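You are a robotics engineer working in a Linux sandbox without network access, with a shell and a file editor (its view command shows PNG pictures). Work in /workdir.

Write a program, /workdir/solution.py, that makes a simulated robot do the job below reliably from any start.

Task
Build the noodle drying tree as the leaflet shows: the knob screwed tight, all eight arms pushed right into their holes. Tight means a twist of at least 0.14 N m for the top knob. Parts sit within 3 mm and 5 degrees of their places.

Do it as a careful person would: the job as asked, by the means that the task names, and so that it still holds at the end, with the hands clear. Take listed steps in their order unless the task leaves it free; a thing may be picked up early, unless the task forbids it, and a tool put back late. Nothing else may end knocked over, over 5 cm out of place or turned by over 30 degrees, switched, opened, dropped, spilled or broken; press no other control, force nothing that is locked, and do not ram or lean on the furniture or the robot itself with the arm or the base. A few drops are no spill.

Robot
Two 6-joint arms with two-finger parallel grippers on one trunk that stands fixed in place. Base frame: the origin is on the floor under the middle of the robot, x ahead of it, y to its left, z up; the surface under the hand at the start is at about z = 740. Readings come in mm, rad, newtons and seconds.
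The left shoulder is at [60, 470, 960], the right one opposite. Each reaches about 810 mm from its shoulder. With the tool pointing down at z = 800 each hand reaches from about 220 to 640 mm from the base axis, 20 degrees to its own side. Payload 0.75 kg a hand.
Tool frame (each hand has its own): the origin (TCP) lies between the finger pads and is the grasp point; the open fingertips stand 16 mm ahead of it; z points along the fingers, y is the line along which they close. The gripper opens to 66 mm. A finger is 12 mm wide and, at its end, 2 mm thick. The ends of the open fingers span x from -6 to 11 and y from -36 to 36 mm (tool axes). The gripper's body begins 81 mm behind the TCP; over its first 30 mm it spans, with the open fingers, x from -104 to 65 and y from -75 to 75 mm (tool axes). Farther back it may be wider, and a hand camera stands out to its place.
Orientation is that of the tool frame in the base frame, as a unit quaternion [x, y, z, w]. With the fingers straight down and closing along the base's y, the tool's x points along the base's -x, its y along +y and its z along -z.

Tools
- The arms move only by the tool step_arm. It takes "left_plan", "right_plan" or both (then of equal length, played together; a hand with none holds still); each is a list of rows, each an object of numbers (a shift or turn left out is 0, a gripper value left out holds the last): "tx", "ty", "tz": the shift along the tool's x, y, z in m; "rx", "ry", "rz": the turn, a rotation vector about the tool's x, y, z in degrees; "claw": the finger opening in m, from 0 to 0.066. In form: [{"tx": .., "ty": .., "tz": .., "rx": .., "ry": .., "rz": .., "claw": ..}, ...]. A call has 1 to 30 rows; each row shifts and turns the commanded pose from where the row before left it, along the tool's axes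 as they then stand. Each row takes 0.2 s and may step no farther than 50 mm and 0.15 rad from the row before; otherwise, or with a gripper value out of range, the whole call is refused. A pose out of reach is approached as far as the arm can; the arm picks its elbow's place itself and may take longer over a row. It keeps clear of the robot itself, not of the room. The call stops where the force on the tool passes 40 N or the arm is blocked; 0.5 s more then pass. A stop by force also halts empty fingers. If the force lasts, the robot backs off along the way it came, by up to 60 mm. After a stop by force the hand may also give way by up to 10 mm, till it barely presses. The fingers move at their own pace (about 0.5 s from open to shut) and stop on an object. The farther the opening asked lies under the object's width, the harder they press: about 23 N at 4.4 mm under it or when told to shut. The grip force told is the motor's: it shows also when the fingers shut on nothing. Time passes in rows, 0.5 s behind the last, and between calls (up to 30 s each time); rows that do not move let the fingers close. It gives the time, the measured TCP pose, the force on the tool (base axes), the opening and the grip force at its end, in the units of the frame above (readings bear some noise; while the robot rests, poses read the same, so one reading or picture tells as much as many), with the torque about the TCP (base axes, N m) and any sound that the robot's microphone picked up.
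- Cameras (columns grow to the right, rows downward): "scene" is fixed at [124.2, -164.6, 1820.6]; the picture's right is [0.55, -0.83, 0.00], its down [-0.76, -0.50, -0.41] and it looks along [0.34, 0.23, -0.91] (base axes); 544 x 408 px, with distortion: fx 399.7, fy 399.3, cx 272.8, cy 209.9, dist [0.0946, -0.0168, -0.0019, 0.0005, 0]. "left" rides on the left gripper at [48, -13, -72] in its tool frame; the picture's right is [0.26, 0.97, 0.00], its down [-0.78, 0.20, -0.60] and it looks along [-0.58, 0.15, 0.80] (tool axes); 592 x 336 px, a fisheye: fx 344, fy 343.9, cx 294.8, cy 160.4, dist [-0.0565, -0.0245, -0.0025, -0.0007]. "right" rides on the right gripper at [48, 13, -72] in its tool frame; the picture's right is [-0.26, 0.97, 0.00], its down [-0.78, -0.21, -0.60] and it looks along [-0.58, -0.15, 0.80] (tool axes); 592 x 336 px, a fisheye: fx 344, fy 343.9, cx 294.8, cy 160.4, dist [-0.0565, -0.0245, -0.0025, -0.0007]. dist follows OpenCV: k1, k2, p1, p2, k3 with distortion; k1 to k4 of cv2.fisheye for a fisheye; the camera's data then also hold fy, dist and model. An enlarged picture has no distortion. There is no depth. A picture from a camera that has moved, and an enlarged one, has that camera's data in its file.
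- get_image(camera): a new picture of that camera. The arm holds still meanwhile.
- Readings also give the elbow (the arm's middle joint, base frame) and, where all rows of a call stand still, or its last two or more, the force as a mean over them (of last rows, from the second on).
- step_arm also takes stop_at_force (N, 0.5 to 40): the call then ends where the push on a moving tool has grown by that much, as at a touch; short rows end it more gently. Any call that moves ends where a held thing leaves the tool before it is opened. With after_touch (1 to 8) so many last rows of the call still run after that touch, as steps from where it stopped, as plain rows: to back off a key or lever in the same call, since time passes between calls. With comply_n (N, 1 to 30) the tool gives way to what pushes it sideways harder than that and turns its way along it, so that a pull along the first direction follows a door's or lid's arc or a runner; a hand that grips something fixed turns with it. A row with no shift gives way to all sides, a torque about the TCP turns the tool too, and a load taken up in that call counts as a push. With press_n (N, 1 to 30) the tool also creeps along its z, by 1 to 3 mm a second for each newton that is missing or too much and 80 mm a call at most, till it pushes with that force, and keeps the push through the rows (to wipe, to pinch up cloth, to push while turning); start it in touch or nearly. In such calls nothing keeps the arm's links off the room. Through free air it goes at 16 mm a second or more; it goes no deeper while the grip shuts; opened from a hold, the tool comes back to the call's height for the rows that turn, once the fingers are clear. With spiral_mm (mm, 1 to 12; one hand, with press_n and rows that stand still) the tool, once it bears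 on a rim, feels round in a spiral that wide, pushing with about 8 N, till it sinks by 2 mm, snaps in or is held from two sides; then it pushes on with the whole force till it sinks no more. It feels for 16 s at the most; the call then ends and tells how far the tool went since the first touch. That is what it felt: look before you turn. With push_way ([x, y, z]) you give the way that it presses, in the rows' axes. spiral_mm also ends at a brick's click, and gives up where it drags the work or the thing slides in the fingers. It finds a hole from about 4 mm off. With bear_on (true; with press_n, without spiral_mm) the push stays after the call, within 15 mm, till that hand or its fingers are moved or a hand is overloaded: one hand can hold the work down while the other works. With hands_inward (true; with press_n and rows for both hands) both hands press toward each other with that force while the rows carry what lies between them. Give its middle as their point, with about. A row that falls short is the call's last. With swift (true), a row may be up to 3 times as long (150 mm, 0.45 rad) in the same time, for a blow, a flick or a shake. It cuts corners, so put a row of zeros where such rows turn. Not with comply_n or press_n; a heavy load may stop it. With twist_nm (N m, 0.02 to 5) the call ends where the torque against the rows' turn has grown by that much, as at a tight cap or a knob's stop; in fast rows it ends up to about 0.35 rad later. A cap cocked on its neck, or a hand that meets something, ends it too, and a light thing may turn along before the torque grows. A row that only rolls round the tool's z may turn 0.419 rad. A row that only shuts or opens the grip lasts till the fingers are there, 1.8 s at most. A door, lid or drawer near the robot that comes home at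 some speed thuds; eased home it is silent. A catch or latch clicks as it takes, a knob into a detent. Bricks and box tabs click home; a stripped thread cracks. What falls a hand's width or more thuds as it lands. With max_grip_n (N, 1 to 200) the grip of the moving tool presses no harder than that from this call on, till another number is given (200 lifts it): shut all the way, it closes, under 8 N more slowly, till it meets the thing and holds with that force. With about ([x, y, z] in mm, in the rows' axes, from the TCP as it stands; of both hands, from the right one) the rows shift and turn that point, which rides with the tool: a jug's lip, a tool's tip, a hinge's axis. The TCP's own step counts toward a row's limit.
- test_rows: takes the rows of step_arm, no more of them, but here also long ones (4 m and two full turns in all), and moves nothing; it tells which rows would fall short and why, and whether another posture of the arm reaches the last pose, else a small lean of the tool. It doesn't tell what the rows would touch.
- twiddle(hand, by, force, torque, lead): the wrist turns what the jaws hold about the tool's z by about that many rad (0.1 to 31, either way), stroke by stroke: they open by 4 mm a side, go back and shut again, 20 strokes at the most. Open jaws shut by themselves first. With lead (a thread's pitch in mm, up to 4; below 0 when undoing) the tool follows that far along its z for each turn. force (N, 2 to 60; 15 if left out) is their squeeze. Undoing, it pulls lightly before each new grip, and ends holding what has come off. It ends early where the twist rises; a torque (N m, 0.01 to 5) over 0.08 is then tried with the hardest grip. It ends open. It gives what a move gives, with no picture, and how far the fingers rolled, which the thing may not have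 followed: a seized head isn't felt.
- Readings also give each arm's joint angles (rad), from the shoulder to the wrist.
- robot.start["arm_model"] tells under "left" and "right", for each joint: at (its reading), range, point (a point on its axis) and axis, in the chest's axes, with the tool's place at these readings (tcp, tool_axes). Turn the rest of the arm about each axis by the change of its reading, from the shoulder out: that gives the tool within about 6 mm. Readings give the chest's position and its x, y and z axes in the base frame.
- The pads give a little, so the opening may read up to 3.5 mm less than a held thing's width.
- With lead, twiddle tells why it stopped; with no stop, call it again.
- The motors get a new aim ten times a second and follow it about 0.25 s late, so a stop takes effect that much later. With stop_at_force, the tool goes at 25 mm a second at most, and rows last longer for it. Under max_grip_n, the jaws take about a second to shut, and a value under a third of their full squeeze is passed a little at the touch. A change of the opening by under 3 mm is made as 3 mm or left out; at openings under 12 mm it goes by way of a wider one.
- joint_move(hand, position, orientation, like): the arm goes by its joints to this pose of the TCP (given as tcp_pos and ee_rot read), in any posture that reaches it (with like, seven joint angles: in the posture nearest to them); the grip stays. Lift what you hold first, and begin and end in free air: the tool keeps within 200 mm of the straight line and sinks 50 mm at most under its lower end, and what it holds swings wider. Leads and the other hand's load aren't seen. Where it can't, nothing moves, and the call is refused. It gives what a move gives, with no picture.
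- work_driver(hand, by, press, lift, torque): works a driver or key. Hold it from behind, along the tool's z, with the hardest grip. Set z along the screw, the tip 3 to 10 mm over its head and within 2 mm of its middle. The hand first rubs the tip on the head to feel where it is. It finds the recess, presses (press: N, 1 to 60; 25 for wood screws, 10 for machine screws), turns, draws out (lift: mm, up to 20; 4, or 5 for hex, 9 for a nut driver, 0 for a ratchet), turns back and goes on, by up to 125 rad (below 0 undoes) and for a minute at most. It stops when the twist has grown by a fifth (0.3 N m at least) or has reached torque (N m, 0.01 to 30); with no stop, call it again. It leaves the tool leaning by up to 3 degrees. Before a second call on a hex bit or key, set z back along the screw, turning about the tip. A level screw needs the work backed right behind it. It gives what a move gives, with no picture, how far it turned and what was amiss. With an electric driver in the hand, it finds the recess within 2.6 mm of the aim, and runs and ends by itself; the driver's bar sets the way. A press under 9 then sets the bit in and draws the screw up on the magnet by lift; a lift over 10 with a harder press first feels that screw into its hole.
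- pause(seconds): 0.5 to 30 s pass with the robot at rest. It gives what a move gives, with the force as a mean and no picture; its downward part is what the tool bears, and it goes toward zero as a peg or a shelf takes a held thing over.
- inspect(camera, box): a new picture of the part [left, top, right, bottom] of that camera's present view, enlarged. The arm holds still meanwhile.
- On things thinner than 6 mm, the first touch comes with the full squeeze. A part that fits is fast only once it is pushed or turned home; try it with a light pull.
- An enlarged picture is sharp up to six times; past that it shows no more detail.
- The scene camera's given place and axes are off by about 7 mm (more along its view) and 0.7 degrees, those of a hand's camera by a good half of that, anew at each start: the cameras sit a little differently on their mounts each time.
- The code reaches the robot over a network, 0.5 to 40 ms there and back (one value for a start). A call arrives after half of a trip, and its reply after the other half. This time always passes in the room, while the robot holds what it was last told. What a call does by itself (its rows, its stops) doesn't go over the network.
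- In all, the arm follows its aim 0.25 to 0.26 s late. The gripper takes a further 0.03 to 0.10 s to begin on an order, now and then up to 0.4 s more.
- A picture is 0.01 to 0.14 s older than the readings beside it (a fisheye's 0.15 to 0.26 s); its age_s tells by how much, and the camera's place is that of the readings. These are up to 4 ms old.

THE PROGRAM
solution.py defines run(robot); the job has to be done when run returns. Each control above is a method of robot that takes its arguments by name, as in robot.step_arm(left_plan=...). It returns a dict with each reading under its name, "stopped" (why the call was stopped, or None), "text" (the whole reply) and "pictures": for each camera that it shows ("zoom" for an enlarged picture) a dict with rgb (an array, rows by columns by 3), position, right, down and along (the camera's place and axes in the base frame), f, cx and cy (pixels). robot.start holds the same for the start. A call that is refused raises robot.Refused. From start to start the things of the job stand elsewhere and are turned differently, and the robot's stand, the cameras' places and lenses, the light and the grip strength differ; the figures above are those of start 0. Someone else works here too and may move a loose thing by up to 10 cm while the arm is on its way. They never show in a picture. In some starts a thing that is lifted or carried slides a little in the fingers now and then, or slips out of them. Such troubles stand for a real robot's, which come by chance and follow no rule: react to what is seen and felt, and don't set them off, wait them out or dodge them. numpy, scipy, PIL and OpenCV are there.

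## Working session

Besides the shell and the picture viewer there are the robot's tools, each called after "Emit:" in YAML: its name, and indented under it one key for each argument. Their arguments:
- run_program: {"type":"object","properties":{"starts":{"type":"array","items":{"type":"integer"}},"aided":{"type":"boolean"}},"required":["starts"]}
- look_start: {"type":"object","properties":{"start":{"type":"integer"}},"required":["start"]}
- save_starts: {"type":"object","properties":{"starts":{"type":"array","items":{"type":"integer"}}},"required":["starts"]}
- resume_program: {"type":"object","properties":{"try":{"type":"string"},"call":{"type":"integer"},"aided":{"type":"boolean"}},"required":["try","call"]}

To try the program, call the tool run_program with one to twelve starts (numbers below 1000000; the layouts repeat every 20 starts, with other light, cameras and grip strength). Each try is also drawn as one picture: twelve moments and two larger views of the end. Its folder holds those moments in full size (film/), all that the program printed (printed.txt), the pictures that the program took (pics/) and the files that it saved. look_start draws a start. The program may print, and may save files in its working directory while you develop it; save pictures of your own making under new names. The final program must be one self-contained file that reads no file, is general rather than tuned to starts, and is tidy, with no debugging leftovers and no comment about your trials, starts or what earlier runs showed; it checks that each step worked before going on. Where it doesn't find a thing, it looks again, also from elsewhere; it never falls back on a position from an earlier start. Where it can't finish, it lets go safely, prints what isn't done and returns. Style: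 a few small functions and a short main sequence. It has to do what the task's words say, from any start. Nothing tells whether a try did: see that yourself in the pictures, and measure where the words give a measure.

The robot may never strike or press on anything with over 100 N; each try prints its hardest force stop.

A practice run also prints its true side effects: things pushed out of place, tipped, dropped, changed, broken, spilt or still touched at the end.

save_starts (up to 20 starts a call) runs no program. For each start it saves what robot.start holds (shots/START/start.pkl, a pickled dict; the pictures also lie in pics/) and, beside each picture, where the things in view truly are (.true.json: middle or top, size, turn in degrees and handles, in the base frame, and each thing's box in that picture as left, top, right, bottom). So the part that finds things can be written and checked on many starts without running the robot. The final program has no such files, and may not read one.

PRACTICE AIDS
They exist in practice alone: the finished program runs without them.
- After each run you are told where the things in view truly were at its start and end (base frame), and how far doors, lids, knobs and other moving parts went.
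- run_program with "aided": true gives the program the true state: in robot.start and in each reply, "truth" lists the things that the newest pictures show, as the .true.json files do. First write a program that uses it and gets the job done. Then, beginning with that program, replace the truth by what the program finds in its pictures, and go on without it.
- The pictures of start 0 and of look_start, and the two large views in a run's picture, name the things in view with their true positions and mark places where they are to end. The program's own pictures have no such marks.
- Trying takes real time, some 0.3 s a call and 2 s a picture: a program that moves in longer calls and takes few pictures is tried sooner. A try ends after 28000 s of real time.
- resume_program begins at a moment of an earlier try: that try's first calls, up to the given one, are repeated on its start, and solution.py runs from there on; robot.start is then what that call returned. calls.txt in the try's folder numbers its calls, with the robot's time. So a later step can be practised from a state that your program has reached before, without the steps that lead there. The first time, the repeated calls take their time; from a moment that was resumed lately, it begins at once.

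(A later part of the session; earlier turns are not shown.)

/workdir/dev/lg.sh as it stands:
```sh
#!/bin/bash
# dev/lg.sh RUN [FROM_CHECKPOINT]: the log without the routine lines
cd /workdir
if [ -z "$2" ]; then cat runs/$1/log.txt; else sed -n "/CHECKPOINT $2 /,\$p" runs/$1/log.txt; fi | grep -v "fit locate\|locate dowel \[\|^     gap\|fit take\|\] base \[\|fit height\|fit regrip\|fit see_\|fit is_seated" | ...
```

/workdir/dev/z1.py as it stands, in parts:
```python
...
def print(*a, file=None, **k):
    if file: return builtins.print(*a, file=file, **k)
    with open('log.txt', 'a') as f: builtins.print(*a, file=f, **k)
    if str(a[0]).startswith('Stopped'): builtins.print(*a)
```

View /tmp/a.png

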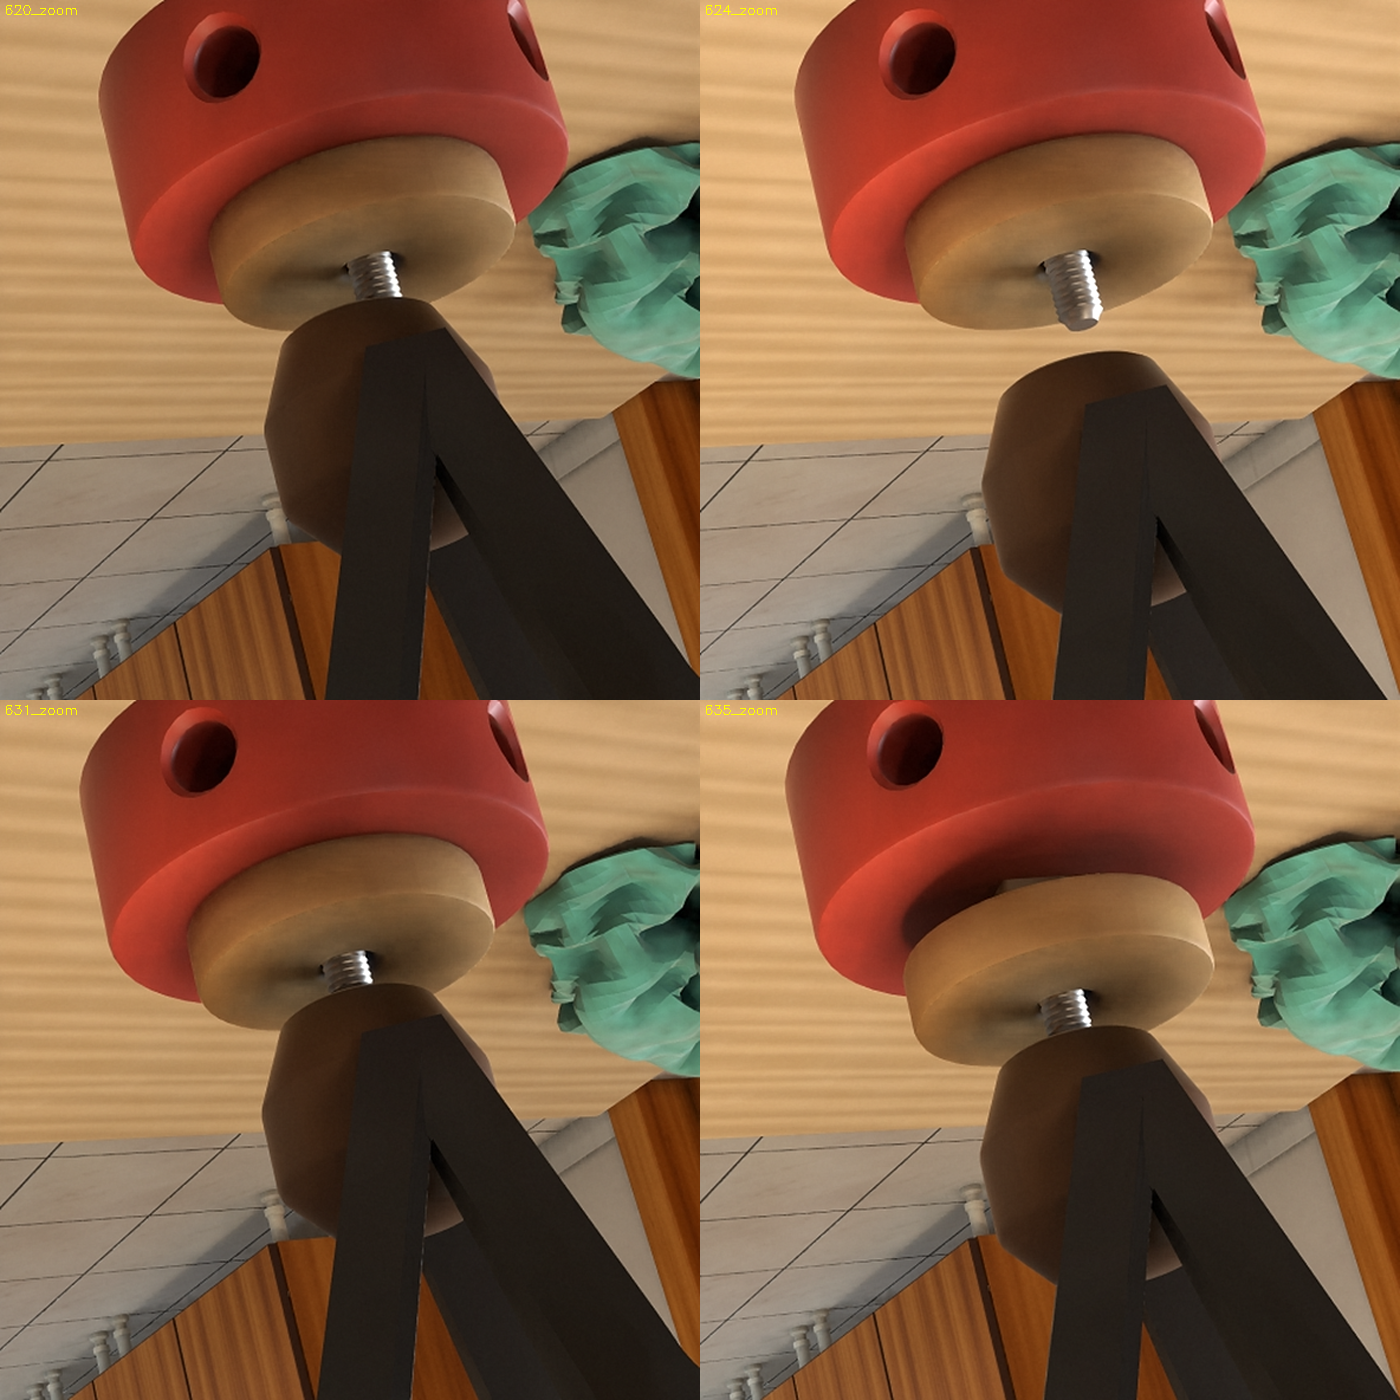

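```bash
cd /workdir && cp -r src bak/src11b 2>/dev/null; cat dev/lib.py dev/sub.py; cat src/30_vision.py | sed -n 1,191p
```

```text
import glob,sys,pickle,json,os
for _f in sorted(glob.glob('/workdir/src/*.py')): exec(compile(open(_f).read(),_f,'exec'))
sys.path.insert(0,'/workdir/dev')
from mont import mont
np.set_printoptions(precision=2,suppress=True,linewidth=170)
def shot(n): return pickle.load(open(f'/workdir/shots/{n}/start.pkl','rb'))
def rect(v,x=(150,1000),y=(-700,750),z=740,res=3):
    X,Y=np.meshgrid(np.arange(x[1],x[0],-res),np.arange(y[1],y[0],-res),indexing='ij')
    p=v.pixels_of(np.stack([X,Y,0*X+z],-1)).astype(np.float32)
    im=cv2.remap(v.picture['rgb'][:,:,::-1].copy(),p,None,cv2.INTER_CUBIC)
    for a in range(200,x[1],100):
        for b in range(-700,y[1],100): cv2.circle(im,(int((y[1]-b)/res),int((x[1]-a)/res)),2 if (b==0 or a==500) else 1,(255,0,0),-1)
    return im
exec(compile(open('/workdir/dev/hooks.py').read(),'hooks','exec'))
def sub(f, a, b):
    import glob
    f=glob.glob(f'/workdir/src/{f}*')[0] if '/' not in f else f
    s=open(f).read(); assert s.count(a)==1,(f,a,s.count(a)); open(f,'w').write(s.replace(a,b))

# ---------------------------------------------------------------- pictures

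RED, GREEN, BLUE = range(3)
LAB_WEIGHTS = np.float32([1, 1.5, 1.5])
# Bevels and glare shift whole edges, so an outline is placed no better than this, however many points it has.
EDGE_BIAS = 0.1
# The share of an outline that has to find an edge, where a thing is expected.
SEEN = 0.25


class Lens:
    def __init__(self, picture):
        self.size = np.array(picture['rgb'].shape[1::-1])
        self.f = np.array([picture['f'], picture.get('fy', picture['f'])])
        self.c = np.array([picture['cx'], picture['cy']])
        self.model, self.dist = picture.get('model'), picture.get('dist')
        axes = np.column_stack([picture['right'], picture['down'], picture['along']])
        self.told = pose(picture['position'], Rotation.from_matrix(axes).as_matrix())

    def pixels(self, points):
        """Where points given in the camera's frame show."""
        x = points[..., :2] / np.maximum(points[..., 2:], 1e-3)
        r2, k = np.sum(x * x, -1, keepdims=True) + 1e-12, self.dist
        if self.model == 'fisheye':
            t = np.minimum(np.arctan(np.sqrt(r2)), 1.25)
            x = x * t * np.polyval([k[3], k[2], k[1], k[0], 1], t * t) / np.sqrt(r2)
        return x * self.f + self.c

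    def shows(self, pixels, margin=3):
        return np.all((pixels > margin) & (pixels < self.size - 1 - margin), -1)

    def window(self, points):
        """The box to enlarge for a look at points given in the camera's frame."""
        pixels = self.pixels(points)
        low, high = pixels.min(0), pixels.max(0)
        half = max((high - low).max() / 2, self.size[0] / 12)
        middle = np.clip((low + high) / 2, 12, self.size - 12)
        return [int(v) for v in np.r_[np.maximum(middle - half, 0), np.minimum(middle + half, self.size)]]


class View(Lens):
    """A picture; T is the best guess of its camera's pose, screens are the robot's parts in it."""

    def __init__(self, picture, T=None, screens=()):
        super().__init__(picture)
        self.picture, self.screens = picture, list(screens)
        self.T = self.told if T is None else T

    @cached_property
    def lab(self):
        lab = cv2.cvtColor(self.picture['rgb'].astype(np.float32) / 255, cv2.COLOR_RGB2Lab)
        return cv2.GaussianBlur(lab * LAB_WEIGHTS, (0, 0), 0.8)

    def shrunk(self, factor, hidden=()):
        """A coarser copy, with the shapes at the hidden poses (base frame) as further screens."""
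        size = np.round(self.size / (factor if factor > 1.2 else 1)).astype(int)
        f, c = self.f * size / self.size, (self.c + 0.5) * size / self.size - 0.5
        rgb = cv2.resize(self.picture['rgb'], size, interpolation=cv2.INTER_AREA)
        return View(dict(self.picture, rgb=rgb, f=f[0], fy=f[1], cx=c[0], cy=c[1]), self.T,
                    self.screens + [(shape, inv(self.T) @ T) for shape, T in hidden])

    def pixels_of(self, points):
        return self.pixels(apply(inv(self.T), points))

    @cached_property
    def clear(self):
        """1 where no screen blocks the view, else 0."""
        clear = np.pad(np.ones(self.size[::-1] - 4, np.float32), 2)
        for shape, M in self.screens:
            for solid in shape.solids:
                points = apply(M, solid.skin)
                pixels = self.pixels(points[points[:, 2] > 15])
                if len(pixels):
                    cv2.fillConvexPoly(clear, cv2.convexHull(np.int32(pixels)), 0)
        return clear

    def outline(self, shape, M, others=(), step=4.0):
        """The visible edge points of a shape at M (camera frame), their pixels and normals."""
        eye = inv(M)[:3, 3]
        points, ways = shape.outline(eye, step * max(norm(eye), 70) / self.f[0])
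        seen = apply(M, points)
        keep = (seen[:, 2] > 15) & self.shows(self.pixels(seen))
        for other, N in [(shape, M), *others, *(self.screens if shape.solids else ())]:
            if other.solids and keep.any():
                N = inv(N)
                for solid in other.solids:
                    keep[keep] = ~solid.hides(N[:3, 3], apply(N, seen[keep]))
        pixels = self.pixels(seen[keep])
        along = unit(self.pixels(seen[keep] + 0.1 * ways[keep] @ M[:3, :3].T) - pixels + 1e-9)
        return points[keep], pixels, along[:, ::-1] * [1, -1]

    def edges_near(self, pixels, normals, reach):
        """The four strongest edges across each outline point: their offsets and how sure they are."""
        steps = np.arange(-np.ceil(reach) - 2, np.ceil(reach) + 3)
        line = pixels[:, None] + normals[:, None] * steps[:, None]
        along = normals[:, None, ::-1] * [1, -1]
        profile = sum(cv2.remap(self.lab, np.float32(line + side * along), None, cv2.INTER_LINEAR,
                                borderMode=cv2.BORDER_REPLICATE) for side in (-1.5, 0, 1.5)) / 3
        slope = norm(profile[:, 2:] - profile[:, :-2]) / 2
        a, b, c = slope[:, :-2], slope[:, 1:-1], slope[:, 2:]
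        peaks = np.where((b >= a) & (b > c), b, 0)
        offsets = steps[2:-2] + np.clip(0.5 * (a - c) / np.minimum(a - 2 * b + c, -1e-6), -0.5, 0.5)
        best = np.argsort(-peaks, 1)[:, :4]
        peaks = np.take_along_axis(peaks, best, 1)
        sure = peaks ** 2 / (peaks ** 2 + 1.2 ** 2) * np.sqrt(peaks / (peaks[:, :1] + 1e-6))
        return np.take_along_axis(offsets, best, 1), sure


class Plan:
    """Views laid flat on the level z and averaged: the colours, and the edges by their direction."""

    def __init__(self, views, low, high, z, grain, hidden=()):
        x, y = np.meshgrid(np.arange(low[0], high[0], grain), np.arange(low[1], high[1], grain))
        self.grain, self.points = grain, np.stack([x, y, z + 0 * x], -1)
        self.colours, self.edges, self.cover = 0, 0, 0
        for view in views:
            view = view.shrunk(grain * view.f[0] / norm(self.points.mean((0, 1)) - view.T[:3, 3]), hidden)
            seen = apply(inv(view.T), self.points)
            pixels = np.float32(view.pixels(seen))
            lab = cv2.remap(view.lab, pixels, None, cv2.INTER_LINEAR)
            clear = cv2.erode(cv2.remap(view.clear, pixels, None, cv2.INTER_NEAREST), None) * (seen[..., 2] > 0.5 * norm(seen))
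            weight = np.float32(clear * (view.T[2, 3] - z) ** 2 / norm(seen) ** 3 * 400)
            gx, gy = (cv2.Sobel(lab, cv2.CV_32F, *d) / 8 for d in ((1, 0), (0, 1)))
            xx, xy, yy = ((a * b).sum(2) for a, b in ((gx, gx), (gx, gy), (gy, gy)))
            sure, angle = weight * (xx + yy) / (xx + yy + 6), 0.5 * np.arctan2(2 * xy, xx - yy)
            self.edges += np.array([sure * np.cos(angle - np.float32(k * np.pi / 12)) ** 12 for k in range(12)])
            self.colours += lab * weight[..., None]
            self.cover += weight
        self.colours /= self.cover[..., None] + 1e-6
        self.edges = np.array([cv2.GaussianBlur(edges / (self.cover + 0.1), (0, 0), 0.8) for edges in self.edges])

    def tint(self, more, less):
        """How much more there is of one colour channel than of another."""
        rgb = cv2.cvtColor(self.colours / LAB_WEIGHTS, cv2.COLOR_Lab2RGB) + 0.02
        return np.log(rgb[..., more] / rgb[..., less]).clip(max=1)

    def rises(self, values):
        """For 24 directions: how surely the values rise that way."""
        gx, gy = (cv2.Sobel(values, cv2.CV_32F, *d) / 8 for d in ((1, 0), (0, 1)))
        scale = cv2.erode(np.float32(self.cover > 0.05), None) / np.sqrt(gx ** 2 + gy ** 2 + 0.03 ** 2)
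        return np.array([scale * (gx * np.cos(a) + gy * np.sin(a)) for a in np.arange(24) * np.pi / 12])

    def scores(self, edges, points, ways):
        """For each place, how well the edges bear out an outline that is set down there."""
        steps = np.round(points[:, :2] / self.grain).astype(int)
        kinds = np.round(bearing(ways.T) / np.pi * 12 + 6).astype(int) % len(edges)
        rim, (rows, columns) = np.abs(steps).max(), self.cover.shape
        edges = np.pad(edges, [(0, 0), (rim, rim), (rim, rim)])
        return sum(edges[k, v:v + rows, u:u + columns] for k, (u, v) in zip(kinds, steps + rim)) / len(points)


def fit(pairs, model, spread, reaches, x=None):
    """Fit parameters x, each known beforehand to its spread, so that outlines lie on edges.

    pairs holds (view, shape), and model(x) gives each shape's pose in its view's frame.
    Returns x and, for each pair, the share of its outline that found an edge and the outline's length.
    """
    spread = np.asarray(spread, float)
    x = np.zeros(len(spread)) if x is None else np.array(x, float)
    found, count = np.zeros(len(pairs)), np.zeros(len(pairs))
    for reach in reaches:
        poses, seen = model(x), []
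        for i, (view, shape) in enumerate(pairs):
            others = [(s, N) for k, ((v, s), N) in enumerate(zip(pairs, poses)) if v is view and k != i and shape.solids]
            points, pixels, normals = view.outline(shape, poses[i], others)
            if len(points):
                seen.append((i, points, pixels, normals, *view.edges_near(pixels, normals, reach)))
        if not seen:
            break
        offsets, sure = (np.vstack([s[k] for s in seen]) for k in (4, 5))
        slopes = []
        for step in np.diag(spread) * 1e-4:
            moved = model(x + step) if step.max() > 1e-9 else poses
            slopes.append(np.concatenate([
                np.zeros(len(points)) if np.array_equal(moved[i], poses[i])
                else np.sum((pairs[i][0].pixels(apply(moved[i], points)) - pixels) * normals, 1) * 1e4
                for i, points, pixels, normals, _, _ in seen]))
        J, start = np.transpose(slopes), x
        owner = np.concatenate([np.full(len(s[1]), s[0]) for s in seen])
        count = np.bincount(owner, minlength=len(pairs))
        bias = (count * [(EDGE_BIAS * view.f[0] / max(norm(M[:3, 3]), 70)) ** 2 for (view, _), M in zip(pairs, poses)])[owner, None]
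        for width in reach * np.array([0.6, 0.5, 0.4, 0.35, 0.3, 0.3]):
            miss = offsets - (J @ ((x - start) / spread))[:, None]
            likely = sure * np.exp(-0.5 * (miss / width) ** 2)
            weight = likely / (likely.sum(1, keepdims=True) + 0.15) / (2 * width ** 2 + bias)
            x = x + spread * np.linalg.solve((J.T * weight.sum(1)) @ J + np.eye(len(x)),
                                             J.T @ (weight * miss).sum(1) - x / spread)
        found = np.bincount(owner, likely.max(1), len(pairs)) / np.maximum(count, 1)
    return x, found, count
```

```bash
cd /workdir && W=230 dev/lg.sh 096_start52 15 | tail -70; ls runs/096_start52/cp_c1[3-9]*; grep "locate dowel" runs/096_start52/log.txt | tail -20 | cut -c1-200
```

```text
CHECKPOINT 15 at call 1145 t=2031 cpu=107
[1151 t2044 c108] take dowel right lean 60 h 20 open 25 at [ 421.06 -342.94  763.3 ]
       fit sight base 0.73 d [-0.36 -0.79 -0.34] [ 0.    0.   -0.25] | dowel 0.91 d [ 0.76 -0.35 -0.98] [-0.21  0.11 -0.14]
[1185 t2102 c110]   press left lean 35 aside -0 strain 0.33
     pressed: before [-0.41 -0.2   2.72] after [ 1.12 -2.26  0.85] F [ 8.1 -8.7 12.5]
       fit steadying base 0.00 d [-0.  0.  0.] [0. 0. 0.] | knob 0.40 d [0. 0. 0.] [ 0.  0. -0.]
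[1201 t2127 c110]   height 13.0 off [ 1.33 -0.12] tilt [-0.12  0.05] TRUE h 11.5 dz 0.0 hub [369.0, 52.0, 948.0] y-72.0 dowel y-115.0 t1 
[1204 t2130 c110]   height 5.7 off [0.52 0.66] tilt [-0.11 -0.03] TRUE h 4.3 dz 0.0 hub [369.0, 52.0, 948.0] y-71.0 dowel y-115.0 t1 
[1207 t2134 c111]   height 0.7 off [ 0.67 -0.41] tilt [0.01 0.01] TRUE h 0.3 dz 0.0 hub [369.0, 53.0, 948.0] y-73.0 dowel y-115.0 t1 
Trying again: the dowel or the tree is not seen where it should be.
     at counted>mount>is_seated>see_in_hub>measure>measure
[1237 t2193 c113] take dowel right lean 60 h 27 open 25 at [ 413.22 -376.62  762.93]
       fit sight base 0.74 d [-0.64  0.41  1.05] [ 0.    0.   -0.18] | dowel 0.90 d [1.17 0.51 0.09] [ 0.01 -0.   -0.68]
[1266 t2243 c116]   press left lean 35 aside -0 strain 0.32
     pressed: before [ 0.13 -0.04  2.77] after [ 2.28 -1.58 -0.68] F [ 4.9 -8.7 10. ]
       fit steadying base 0.00 d [-0. -0.  0.] [0. 0. 0.] | knob 0.41 d [0. 0. 0.] [ 0. -0.  0.]
[1282 t2267 c116]   height 18.1 off [1.13 1.73] tilt [0.07 0.01] TRUE h 17.7 dz 0.0 hub [370.0, 52.0, 948.0] y-73.0 dowel y-116.0 t59 
[1285 t2270 c116]   height 15.9 off [0.84 0.08] tilt [ 0.13 -0.07] TRUE h 15.1 dz 0.0 hub [370.0, 52.0, 948.0] y-73.0 dowel y-117.0 t60 
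[1288 t2273 c116]   height 13.6 off [0.49 1.71] tilt [ 0.16 -0.12] TRUE h 13.3 dz 1.0 hub [370.0, 52.0, 948.0] y-71.0 dowel y-117.0 t60 
[1291 t2277 c117]   height 6.1 off [0.73 0.68] tilt [ 0.27 -0.31] TRUE h 5.2 dz 0.0 hub [369.0, 52.0, 948.0] y-72.0 dowel y-117.0 t60 
[1294 t2280 c117]   height 0.4 off [1.35 0.74] tilt [ 0.43 -0.24] TRUE h -0.2 dz 0.0 hub [370.0, 53.0, 948.0] y-72.0 dowel y-117.0 t59 
[1297 t2283 c117]   height 0.1 off [1.7  1.04] tilt [0.82 0.04] TRUE h -0.2 dz 0.0 hub [372.0, 54.0, 948.0] y-72.0 dowel y-117.0 t59 
[1316 t2318 c119] seated dowel True [4.13 0.05 0.21] TRUE h -0.2 dz -3.0 hub [369.0, 53.0, 948.0] y-73.0 dowel y-117.0 t54 ALL d-162:-0.1 d-72:-0.1 d16:-1.0 d106:-0.7 r-117:-0.2 YAW dark:0 red :0 top :-29
CHECKPOINT 16 at call 1316 t=2318 cpu=119
[1316 t2318 c119] sweep [336.16 -21.6  740.  ]
Trying again: no hand can take the dowel.
     at counted>mount>fetch>pick>choose_hand
Trying again: no hand can take the dowel.
     at counted>mount>fetch>pick>choose_hand
Trying again: no hand can take the dowel.
     at counted>mount>fetch>pick>choose_hand
Trying again: no hand can take the dowel.
     at counted>mount>fetch>pick>choose_hand
Trying again: no hand can take the dowel.
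     at counted>mount>fetch>pick>choose_hand
Trying again: no hand can take the dowel.
     at counted>mount>fetch>pick>choose_hand
Trying again: no hand can take the dowel.
     at counted>mount>fetch>pick>choose_hand
Trying again: no hand can take the dowel.
     at counted>mount>fetch>pick>choose_hand
Trying again: no hand can take the dowel.
     at counted>mount>fetch>pick>choose_hand
Trying again: no hand can take the dowel.
     at counted>mount>fetch>pick>choose_hand
Trying again: no hand can take the dowel.
     at counted>mount>fetch>pick>choose_hand
Trying again: no hand can take the dowel.
     at counted>mount>fetch>pick>choose_hand
Trying again: no hand can take the dowel.
     at counted>mount>fetch>pick>choose_hand
Trying again: no hand can take the dowel.
     at counted>mount>fetch>pick>choose_hand
Trying again: no hand can take the dowel.
     at counted>mount>fetch>pick>choose_hand
Trying again: no hand can take the dowel.
     at counted>mount>fetch>pick>choose_hand
Stopped: it did not work out in many tries. Not done: arm, last check of the arms.
runs/096_start52/cp_c1302.pkl
runs/096_start52/cp_c1316.pkl
runs/096_start52/cp_c1361.pkl
runs/096_start52/cp_c1373.pkl
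runs/096_start52/cp_c1385.pkl
runs/096_start52/cp_c1397.pkl
runs/096_start52/cp_c1409.pkl
runs/096_start52/cp_c1421.pkl
runs/096_start52/cp_c1433.pkl
runs/096_start52/cp_c1445.pkl
runs/096_start52/cp_c1457.pkl
runs/096_start52/cp_c1469.pkl
runs/096_start52/cp_c1481.pkl
runs/096_start52/cp_c1493.pkl
runs/096_start52/cp_c1505.pkl
runs/096_start52/cp_c1517.pkl
runs/096_start52/cp_c1529.pkl
runs/096_start52/cp_c156.pkl
runs/096_start52/cp_c163.pkl
runs/096_start52/cp_c187.pkl
runs/096_start52/cp_c194.pkl
       fit locate dowel 0.88 d [0.66 0.   0.02] [-0.   -0.02  0.01]
[1427 t2642 c208] locate dowel [ 453.22 -115.74  745.26] z[-0.97  0.23 -0.  ] yaw -103.0 
       fit locate dowel 0.88 d [ 0.6  -0.03  0.01] [-0.   -0.01  0.01]
[1439 t2685 c222] locate dowel [ 453.83 -115.77  745.27] z[-0.97  0.23 -0.  ] yaw -103.0 
       fit locate dowel 0.89 d [ 0.81 -0.47  0.01] [-0.   -0.02 -0.02]
[1451 t2728 c235] locate dowel [ 454.64 -116.24  745.28] z[-0.97  0.23 -0.  ] yaw -103.0 
       fit locate dowel 0.88 d [ 1.36 -0.17  0.02] [-0.   -0.01  0.02]
[1463 t2770 c248] locate dowel [ 456.   -116.42  745.3 ] z[-0.97  0.23 -0.  ] yaw -103.0 
       fit locate dowel 0.88 d [0.45 0.01 0.01] [-0.   -0.01  0.01]
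[1475 t2813 c262] locate dowel [ 456.44 -116.4   745.31] z[-0.97  0.23 -0.  ] yaw -103.0 
       fit locate dowel 0.87 d [ 0.74 -0.08  0.02] [-0.   -0.01 -0.02]
[1487 t2856 c276] locate dowel [ 457.19 -116.49  745.33] z[-0.97  0.23 -0.  ] yaw -103.0 
       fit locate dowel 0.88 d [ 0.7  -0.34  0.  ] [-0.   -0.01  0.01]
[1499 t2899 c289] locate dowel [ 457.89 -116.83  745.34] z[-0.97  0.23 -0.  ] yaw -103.0 
       fit locate dowel 0.91 d [ 0.54 -0.23  0.  ] [-0.   -0.    0.01]
[1511 t2941 c302] locate dowel [ 458.43 -117.05  745.34] z[-0.97  0.23 -0.  ] yaw -103.0 
       fit locate dowel 0.87 d [ 0.92 -0.12  0.02] [-0.   -0.01 -0.02]
[1523 t2984 c316] locate dowel [ 459.35 -117.17  745.36] z[-0.97  0.23 -0.  ] yaw -103.0 
       fit locate dowel 0.90 d [ 0.64 -0.29  0.02] [-0.   -0.02  0.  ]
[1535 t3028 c330] locate dowel [ 459.99 -117.46  745.37] z[-0.97  0.23 -0.  ] yaw -103.0 
```

```bash
cd /workdir && grep -h "take dowel" runs/0[5-9]*/log.txt | awk '{z=$NF; gsub(/\]/,"",z); if (z=="") z=$(NF-1); if (z+0 < 758 || (z+0>768 && z+0 < 860)) print}' | head; echo; grep -c "Trying again" runs/06[5]*/log.txt runs/096*/log.txt; grep -h "Trying again" runs/065*/log.txt runs/096*/log.txt | sort | uniq -c | sort -rn
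```

```text
       fit take dowel 0.93 d [-0.13 -0.92 -0.04] [ 0.    0.   -0.08]
       fit take dowel 0.91 d [-1.42 -0.36  0.11] [0.01 0.08 0.14]
       fit take dowel 0.85 d [-0.06 -0.6  -0.04] [-0.02 -0.    0.12]
       fit take dowel 0.92 d [-1.12 -0.28  0.07] [0.   0.04 0.1 ]
       fit take dowel 0.92 d [-0.58 -0.91 -0.08] [ 0.    0.02 -0.09]
       fit take dowel 0.93 d [ 0.33 -0.84  0.  ] [-0.   -0.01  0.02]
       fit take dowel 0.92 d [-0.24 -0.92 -0.06] [ 0.    0.01 -0.09]
       fit take dowel 0.92 d [-0.47 -0.89 -0.07] [ 0.    0.01 -0.06]
       fit take dowel 0.92 d [-0.25 -0.45 -0.06] [ 0.   0.  -0.1]
       fit take dowel 0.89 d [-0.01  0.23 -0.09] [-0.    0.   -0.02]

runs/065_start21/log.txt:0
runs/065_start24/log.txt:0
runs/065_start27/log.txt:0
runs/065_start32/log.txt:0
runs/065_start33/log.txt:19
runs/065_start34/log.txt:15
runs/065_start35/log.txt:0
runs/065_start36/log.txt:0
runs/065_start37/log.txt:0
runs/065_start38/log.txt:1
runs/065_start39/log.txt:0
runs/065_start43/log.txt:1
runs/096_start40/log.txt:1
runs/096_start42/log.txt:0
runs/096_start45/log.txt:0
runs/096_start46/log.txt:0
runs/096_start47/log.txt:1
runs/096_start48/log.txt:0
runs/096_start49/log.txt:1
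runs/096_start50/log.txt:0
runs/096_start51/log.txt:2
runs/096_start52/log.txt:17
runs/096_start53/log.txt:0
runs/096_start54/log.txt:0
     45 Trying again: no hand can take the dowel.
      5 Trying again: the dowel did not go in.
      3 Trying again: the dowel or the tree is not seen where it should be.
      1 Trying again: the washer is no longer where it was.
      1 Trying again: the short sleeve is no longer where it was.
      1 Trying again: the left arm fell short: stopped in row 8 (left hand): the held thing left the tool; the commanded pose is now the measured one.
      1 Trying again: the knob or the tree is not seen where it should be.
      1 Trying again: the knob is no longer between the fingers.
```

```bash
cd /workdir && grep -B3 -A6 "Trying again" runs/096_start{40,42,45,47,48,49,50,53,54}/log.txt | grep -v "fit locate\|fit take\|fit height\|  height\|^--" | sed 's/runs.096_start//; s/.log.txt//' | cut -c1-190 | head -120
```

```text
40:Trying again: the dowel did not go in.
40-     at counted>mount>seat_part>insert>back_out
40-[751 t1350 c76] base [422.72  89.95 756.19] z[-0. -0.  1.] yaw 78.8  | TRUE base [425.0, 89.0, 756.0] y-11.0 t0 [740.0, 772.0]
40-       fit sight base 0.73 d [-2.31 -0.24 -0.01] [-0.   -0.   -0.15] | dowel 0.86 d [-0.16  0.44 -0.42] [-0.   -0.06 -0.08]
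47:Trying again: the dowel did not go in.
47-     at counted>mount>seat_part>insert>back_out
47-[1144 t2053 c108] base [368.87 -55.39 756.11] z[-0.  0.  1.] yaw 54.0  | TRUE base [362.0, -59.0, 756.0] y144.0 t0 [740.0, 772.0]
47-       fit sight base 0.68 d [-0.66 -0.6  -0.01] [ 0.    0.   -0.26] | dowel 0.91 d [ 0.55  0.11 -0.14] [1.66 0.27 1.13]
49:Trying again: the dowel did not go in.
49-     at counted>mount>seat_part>insert>back_out
49-[726 t1328 c75] base [342.13  25.14 756.4 ] z[-0. -0.  1.] yaw 15.5  | TRUE base [336.0, 21.0, 756.0] y-165.0 t0 [740.0, 772.0]
49-       fit sight base 0.75 d [-2.58 -0.56  0.66] [ 0.   -0.   -0.06] | dowel 0.82 d [0.11 0.19 0.19] [-0.2   0.74 -0.27]
```

```bash
cd /workdir && grep -H "\] take dowel" runs/0[4-9]*/log.txt runs/0[4-9]*/printed.txt 2>/dev/null | python3 -c "
import sys,re
for l in sys.stdin:
    v=[float(x) for x in re.search(r'at \[(.*)\]',l).group(1).split()]
    if v[2]<758 or 768<v[2]<860: print(l.strip())
" | head; echo ---; grep -H -B2 -A12 "held thing left" runs/065*/log.txt | grep -v "fit locate\|fit take" | sed 's/runs.065_start//; s/.log.txt//' | cut -c1-220; grep -l "held thing left\|slid" runs/*/printed.txt runs/*/log.txt 2>/dev/null; cat dev/dry.py dev/d1.py
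```

```text
---
33-     gap 58.1 miss [0.03 0.   0.61] [-0.21  0.19 -0.16]
33:Trying again: the left arm fell short: stopped in row 8 (left hand): the held thing left the tool; the commanded pose is now the measured one.
33-     at counted>mount>fetch>pick>glide>follow>follow>play>play
33-[299 t543 c45] base [361.04  44.9  756.14] z[-0. -0.  1.] yaw 3.9  | TRUE base [357.0, 46.0, 756.0] y93.0 t0 [740.0, 772.0]
33-[299 t543 c45] sweep [376.1  338.66 740.  ]
33-[336 t593 c49] locate dark hub [354.88 337.23 756.59] z[-0.18 -0.01  0.98] yaw 40.3  | TRUE dark hub [352.0, 338.0, 757.0] y-140.0 t11 [738.0, 777.0]
33-[336 t593 c49] take dark hub left lean 30 h 9 open 66 at [354.88 337.23 756.59]
33-     gap 58.6 miss [-0.53 -0.   -0.16] [-0.51  0.27 -0.1 ]
33-       fit sight base 0.00 d [-0.84 -1.07 -1.84] [ 0.    0.   -0.04] | dark hub 0.45 d [-0.68  0.69  0.52] [0.15 0.26 0.09]
33-       fit see_on_post base 0.84 d [-0.09  0.3   0.  ] [0.   0.   0.66] | dark hub 0.45 d [0.01 0.31 0.43] [ 0.   -0.    0.32]
33-[393 t695 c52] seated dark hub True [0. 0. 0.]  | TRUE post [357.0, 45.0, 863.0] y-176.0 t1 [748.0, 977.0] | TRUE dark hub [357.0, 44.0, 884.0] y-176.0 t0 [872.0, 896.0]
33-CHECKPOINT 5 at call 393 t=695 cpu=52
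runs/065_start33/log.txt
# kinematic dry run of the build on the surveyed layouts
import os; os.environ['OPENBLAS_NUM_THREADS']='1'
exec(open('/workdir/dev/r1.py').read())
LOG=[]; V=int(os.environ.get('V',0))
def log(s):
    LOG.append(s)
    if V: sys.stdout.write(s+'\n')
_Q,_G=Arm.q,Arm.gap
def real(run,c):
    shop=load(f'/workdir/runs/{run}/cp_{c}.pkl'); SHOP[:]=[shop]
    shop.moves=shop.rows=shop.looks=shop.swings=shop.strokes=0; shop.check=True; shop.takes=[]
    for a in shop.left,shop.right: a._q=_Q.fget(a); a._gap=float(a.readings[a.side+'_finger_gap'])
    return shop
Arm.q=property(lambda a:a._q); Arm.gap=property(lambda a:a._gap)
def _follow(a,path,learn=1.0):
    shop=SHOP[0]; shop.moves+=1; shop.rows+=len(path)
    if len(path)>0 and shop.check:
        room=Room(shop,a,[t for t in shop.things if level_span(t.at,a.forward(path[-1])[:3,3])<80 and abs(t.at[2]-a.forward(path[-1])[2,3])<80 and t.kind in KIT or level_span(t.at,a.T[:3,3])<80 and abs(t.at[2]-a.T[2,3])<80 and t.kind in KIT])
        c=min(room.clearance(q,a.gap) for q in list(path[::3])+[path[-1]])
        if c<0.5: log(f'!clear {a.side} {c:.1f} in {[f.name for f in traceback.extract_stack()[-5:-1]]}')
    a._q=path[-1]
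Arm.follow=_follow
def _swing(a,q): a._q=q; SHOP[0].swings+=1
Arm.swing=_swing; Arm.relax=lambda a:None
def _roll(a,to,step=0.4,**o):
    a._q=np.r_[a._q[:5],to]; a.command=a._q
    if o: SHOP[0].strokes+=1; return SHOP[0].strokes>6
Arm.roll=_roll
def _gap(a,g,**o):
    if g==0 and traceback.extract_stack()[-2].name!='steadying':
        t=min((t for t in SHOP[0].things if t.kind in KIT),key=lambda t:t.shape.distance(apply(inv(t.T),[a.T[:3,3]+5*a.T[:3,2]])))
        g=WIDTHS[t.kind]-1.5
    a._gap=min(g,66)
Arm.set_gap=_gap; Arm.play=lambda a,rows,**o:None
_R=Arm.reading; Arm.reading=lambda a,n:np.array([0,0,0.3]) if n=='moment' else _R(a,n)
class FV: model=None
def tighten(arm,knob): return True
def likeliest(shop,views,part,poses,play,reach=6): part.T=poses[1 if part.kind=='dowel' else -1 if part.kind=='knob' and not part.carrier.kind=='x' and SHOP[0].strokes==0 else 0]; return 1
def _look(shop,arm,points=None):
    v=FV(); v.arm=arm; v.points=points; v.T=v.told=arm.T@arm.camera; shop.looks+=1
    if points is not None: Lens(arm.picture).window(apply(inv(v.T),points))
    return v
Workshop.look=_look
Workshop.refine=lambda shop,views,loose,shaky=(),reach=6.0:{t:1.0 for t in loose}
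def spot(shop,views,kind,poses,least):
    t=Thing(kind,poses[0]); shop.things.append(t); return t
def guesses(*a): return []
def survey(shop): return True
_take,_put,_hand,_ws=take,put_down,hand_over,work_spot
def take(shop,arm,part,grip,opening):
    log(f'take {part.kind} {arm.side} lean {np.degrees(np.arccos(-grip[2,2])):.0f} h {grip[2,3]:.0f} open {opening} cpu {time.process_time():.0f}'); shop.takes.append(arm.side[0]+part.kind[:2]); return _take(shop,arm,part,grip,opening)
def work_spot(shop):
    r=_ws(shop); s=r[0]+shop['base'].at; log(f'spot {shop["base"].at} -> {s} L {level_span(s,shop.left.shoulder):.0f} R {level_span(s,shop.right.shoulder):.0f} {[t.kind for t in r[1]]}'); return r
_pp=pressing_pose
def pressing_pose(shop,arm,*a):
    T,q=_pp(shop,arm,*a); shop.takes.append(f'({np.degrees(np.arccos(-T[2,2])):.0f}/{np.degrees(wrap(bearing(T[:3,2])-bearing(T[:3,3]-arm.shoulder))):.0f}/{strain(q):.1f})'); return T,q
_rec=recover
def recover(shop,*a):
    tb=traceback.extract_tb(sys.exc_info()[2]); log('!  at '+'>'.join(f.name for f in tb[1:]))
    if os.environ.get('STOP'): raise Hopeless('stop')
    _rec(shop,*a)
_see=see_in_hub
def see_in_hub(shop,arm,dowel,seat):
    _see(shop,arm,dowel,seat); dowel.seen=getattr(dowel,'seen',0)+1
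    if dowel.seen==2 and os.environ.get('REPAIR'): dowel.T=backed(dowel.T,-4)
def one(n):
    global print
    LOG.clear(); t0=time.process_time()
    shop=load(f'/tmp/sur{n}.pkl')[0]; SHOP[:]=[shop]
    shop.moves=shop.rows=shop.looks=shop.swings=shop.strokes=0; shop.check=True; shop.takes=[]
    for a in shop.left,shop.right: a._q=a.rest.copy(); a._gap=66.
    for t in shop.things: t.entered=False; t.attempts=0; t.taken_from=None
    D=np.mean([t.at for t in shop.all('dowel')],0)-shop['base'].at; th=load(f'/tmp/sur{n}.pkl')[5]; D-=np.mean([t.at for t in th if t.kind=='dowel'],0)-[t.at for t in th if t.kind=='base'][0]
    if norm(D)>8: LOG.append(f'!dowels off {D}')
    if n==17: shop['washer'].T=lifted(shop['washer'].T,7.7)
    if os.environ.get('PRE'): exec(os.environ['PRE'])
    _print=print; print=lambda *a,**k: (LOG.append('!'+str(a[0])), V and _print(*a,**k))
    try:
        for step in build(shop): log('done '+step)
        clear_hands(shop)
    except Exception as e:
        LOG.append('!!'+(repr(e) if isinstance(e,Hopeless) else traceback.format_exc()))
    print=_print
    dump(shop,f'/tmp/dry{n}.pkl')
    import collections
    bad=collections.Counter(l for l in LOG if l[0]=='!')
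    return f'{n}: cpu {time.process_time()-t0:.0f} moves {shop.moves} looks {shop.looks} swings {shop.swings} {" ".join(shop.takes)} last: {[l for l in LOG if l[:4]=="done"][-1:]}\n   '+[l for l in LOG+['spot'] if l[:4]=='spot'][0]+''.join(f'\n   {c}x {l}' for l,c in bad.items())
if __name__=='__main__': pmap(one,[int(a) for a in sys.argv[1:]] or range(20))
exec(open('/workdir/dev/dry.py').read().split("if __name__")[0])
def why(shop, arm, part, seat, grips, top=12):
    rows=[]; room=Room(shop,arm,[part],None if part.carrier is shop.partner(arm) else shop.partner(arm).rest); later=Room(shop,arm,[part],standing_by(shop,shop.partner(arm),seat)); n=0
    for lean,height,depth in itertools.product(*grips):
        for azimuth in range(0,360,90 if part.kind=='post' else 15):
            grip = pose([0, 0, height], pointing(azimuth * DEG, lean * DEG)) @ pose([-4.5 * (lean != 0), 0, -depth])
            for f,side in enumerate((np.eye(4), FLIP)[:1 if part.kind in ('post', 'knob') or seat.engages(part) else 2]):
                T=part.T@side@grip
                if T[2,2]>-0.15: continue
                q=arm.solve(T); n+=1
                if q is None: continue
                op=min(WIDTHS[part.kind]+9,66); c=room.clearance(q,op)
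                path=arm.straight(q,backed(T,55),14); pc=min(room.clearance(p,op) for p in path) if path else -99
                rows.append((min(c,pc),lean,height,depth,azimuth,f,c,pc,grip))
    print(arm.side,part.kind,part.at,'options',n,'reachable',len(rows))
    for r in sorted(rows,key=lambda r:-r[0])[:top]:
        P=seat.postures(arm,r[-1]); cl=[]
        for _,seat.spin,q in P[:4]:
            path=arm.straight(q,seat.above(0)@r[-1],25); cl.append(round(float(min(later.clearance(p,WIDTHS[part.kind]+6) for p in [q]+path)),1) if path else None)
        print('   lean %d h %.0f d %.0f az %d flip %d clear %.1f path %.1f'%r[1:-1],'seatings',len(P),cl)
def state(n):
    shop=load(f'/tmp/dry{n}.pkl'); SHOP[:]=[shop]; return shop
def blockers(shop,arm,q,gap,without=()):
    out=[]
    for nm,(shape,T) in zip(('f+','f-','palm','forearm'),arm.body(q,gap)):
        for t in shop.things:
            if t in without: continue
            d=shape.distance(apply(inv(T)@t.T,t.shape.skin))
            if d<5: out.append((nm,t.kind,round(float(d),1)))
        for k,(s,N) in enumerate(shop.keep_out):
            d=min(shape.distance(apply(inv(T)@N,s.skin)),s.distance(apply(inv(N)@T,shape.corners)))
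            if d<5: out.append((nm,f'keep{k}',round(float(d),1)))
    return out
def top(shop,extra=(),name='/tmp/a.png'):
    im=np.full((800,1300,3),255,np.uint8)
    def px(p): return np.int32(np.c_[650-p[:,1],850-p[:,0]])
    for s,T,c in [(t.shape,t.T,(0,0,200) if t.kind in KIT else (120,120,120)) for t in shop.things]+[(s,T,(200,150,0)) for s,T in shop.keep_out]+[(s,T,(0,150,0)) for s,T in extra]:
        for so in s.solids: cv2.polylines(im,[cv2.convexHull(px(apply(T,so.corners)))],True,c,1,cv2.LINE_AA)
    cv2.line(im,(0,int(850-shop.table_edge)),(1300,int(850-shop.table_edge)),(0,0,0))
    for a in shop.left,shop.right: cv2.circle(im,tuple(px(a.shoulder[None])[0]),6,(0,0,0),-1)
    cv2.imwrite(name,im); return im
```

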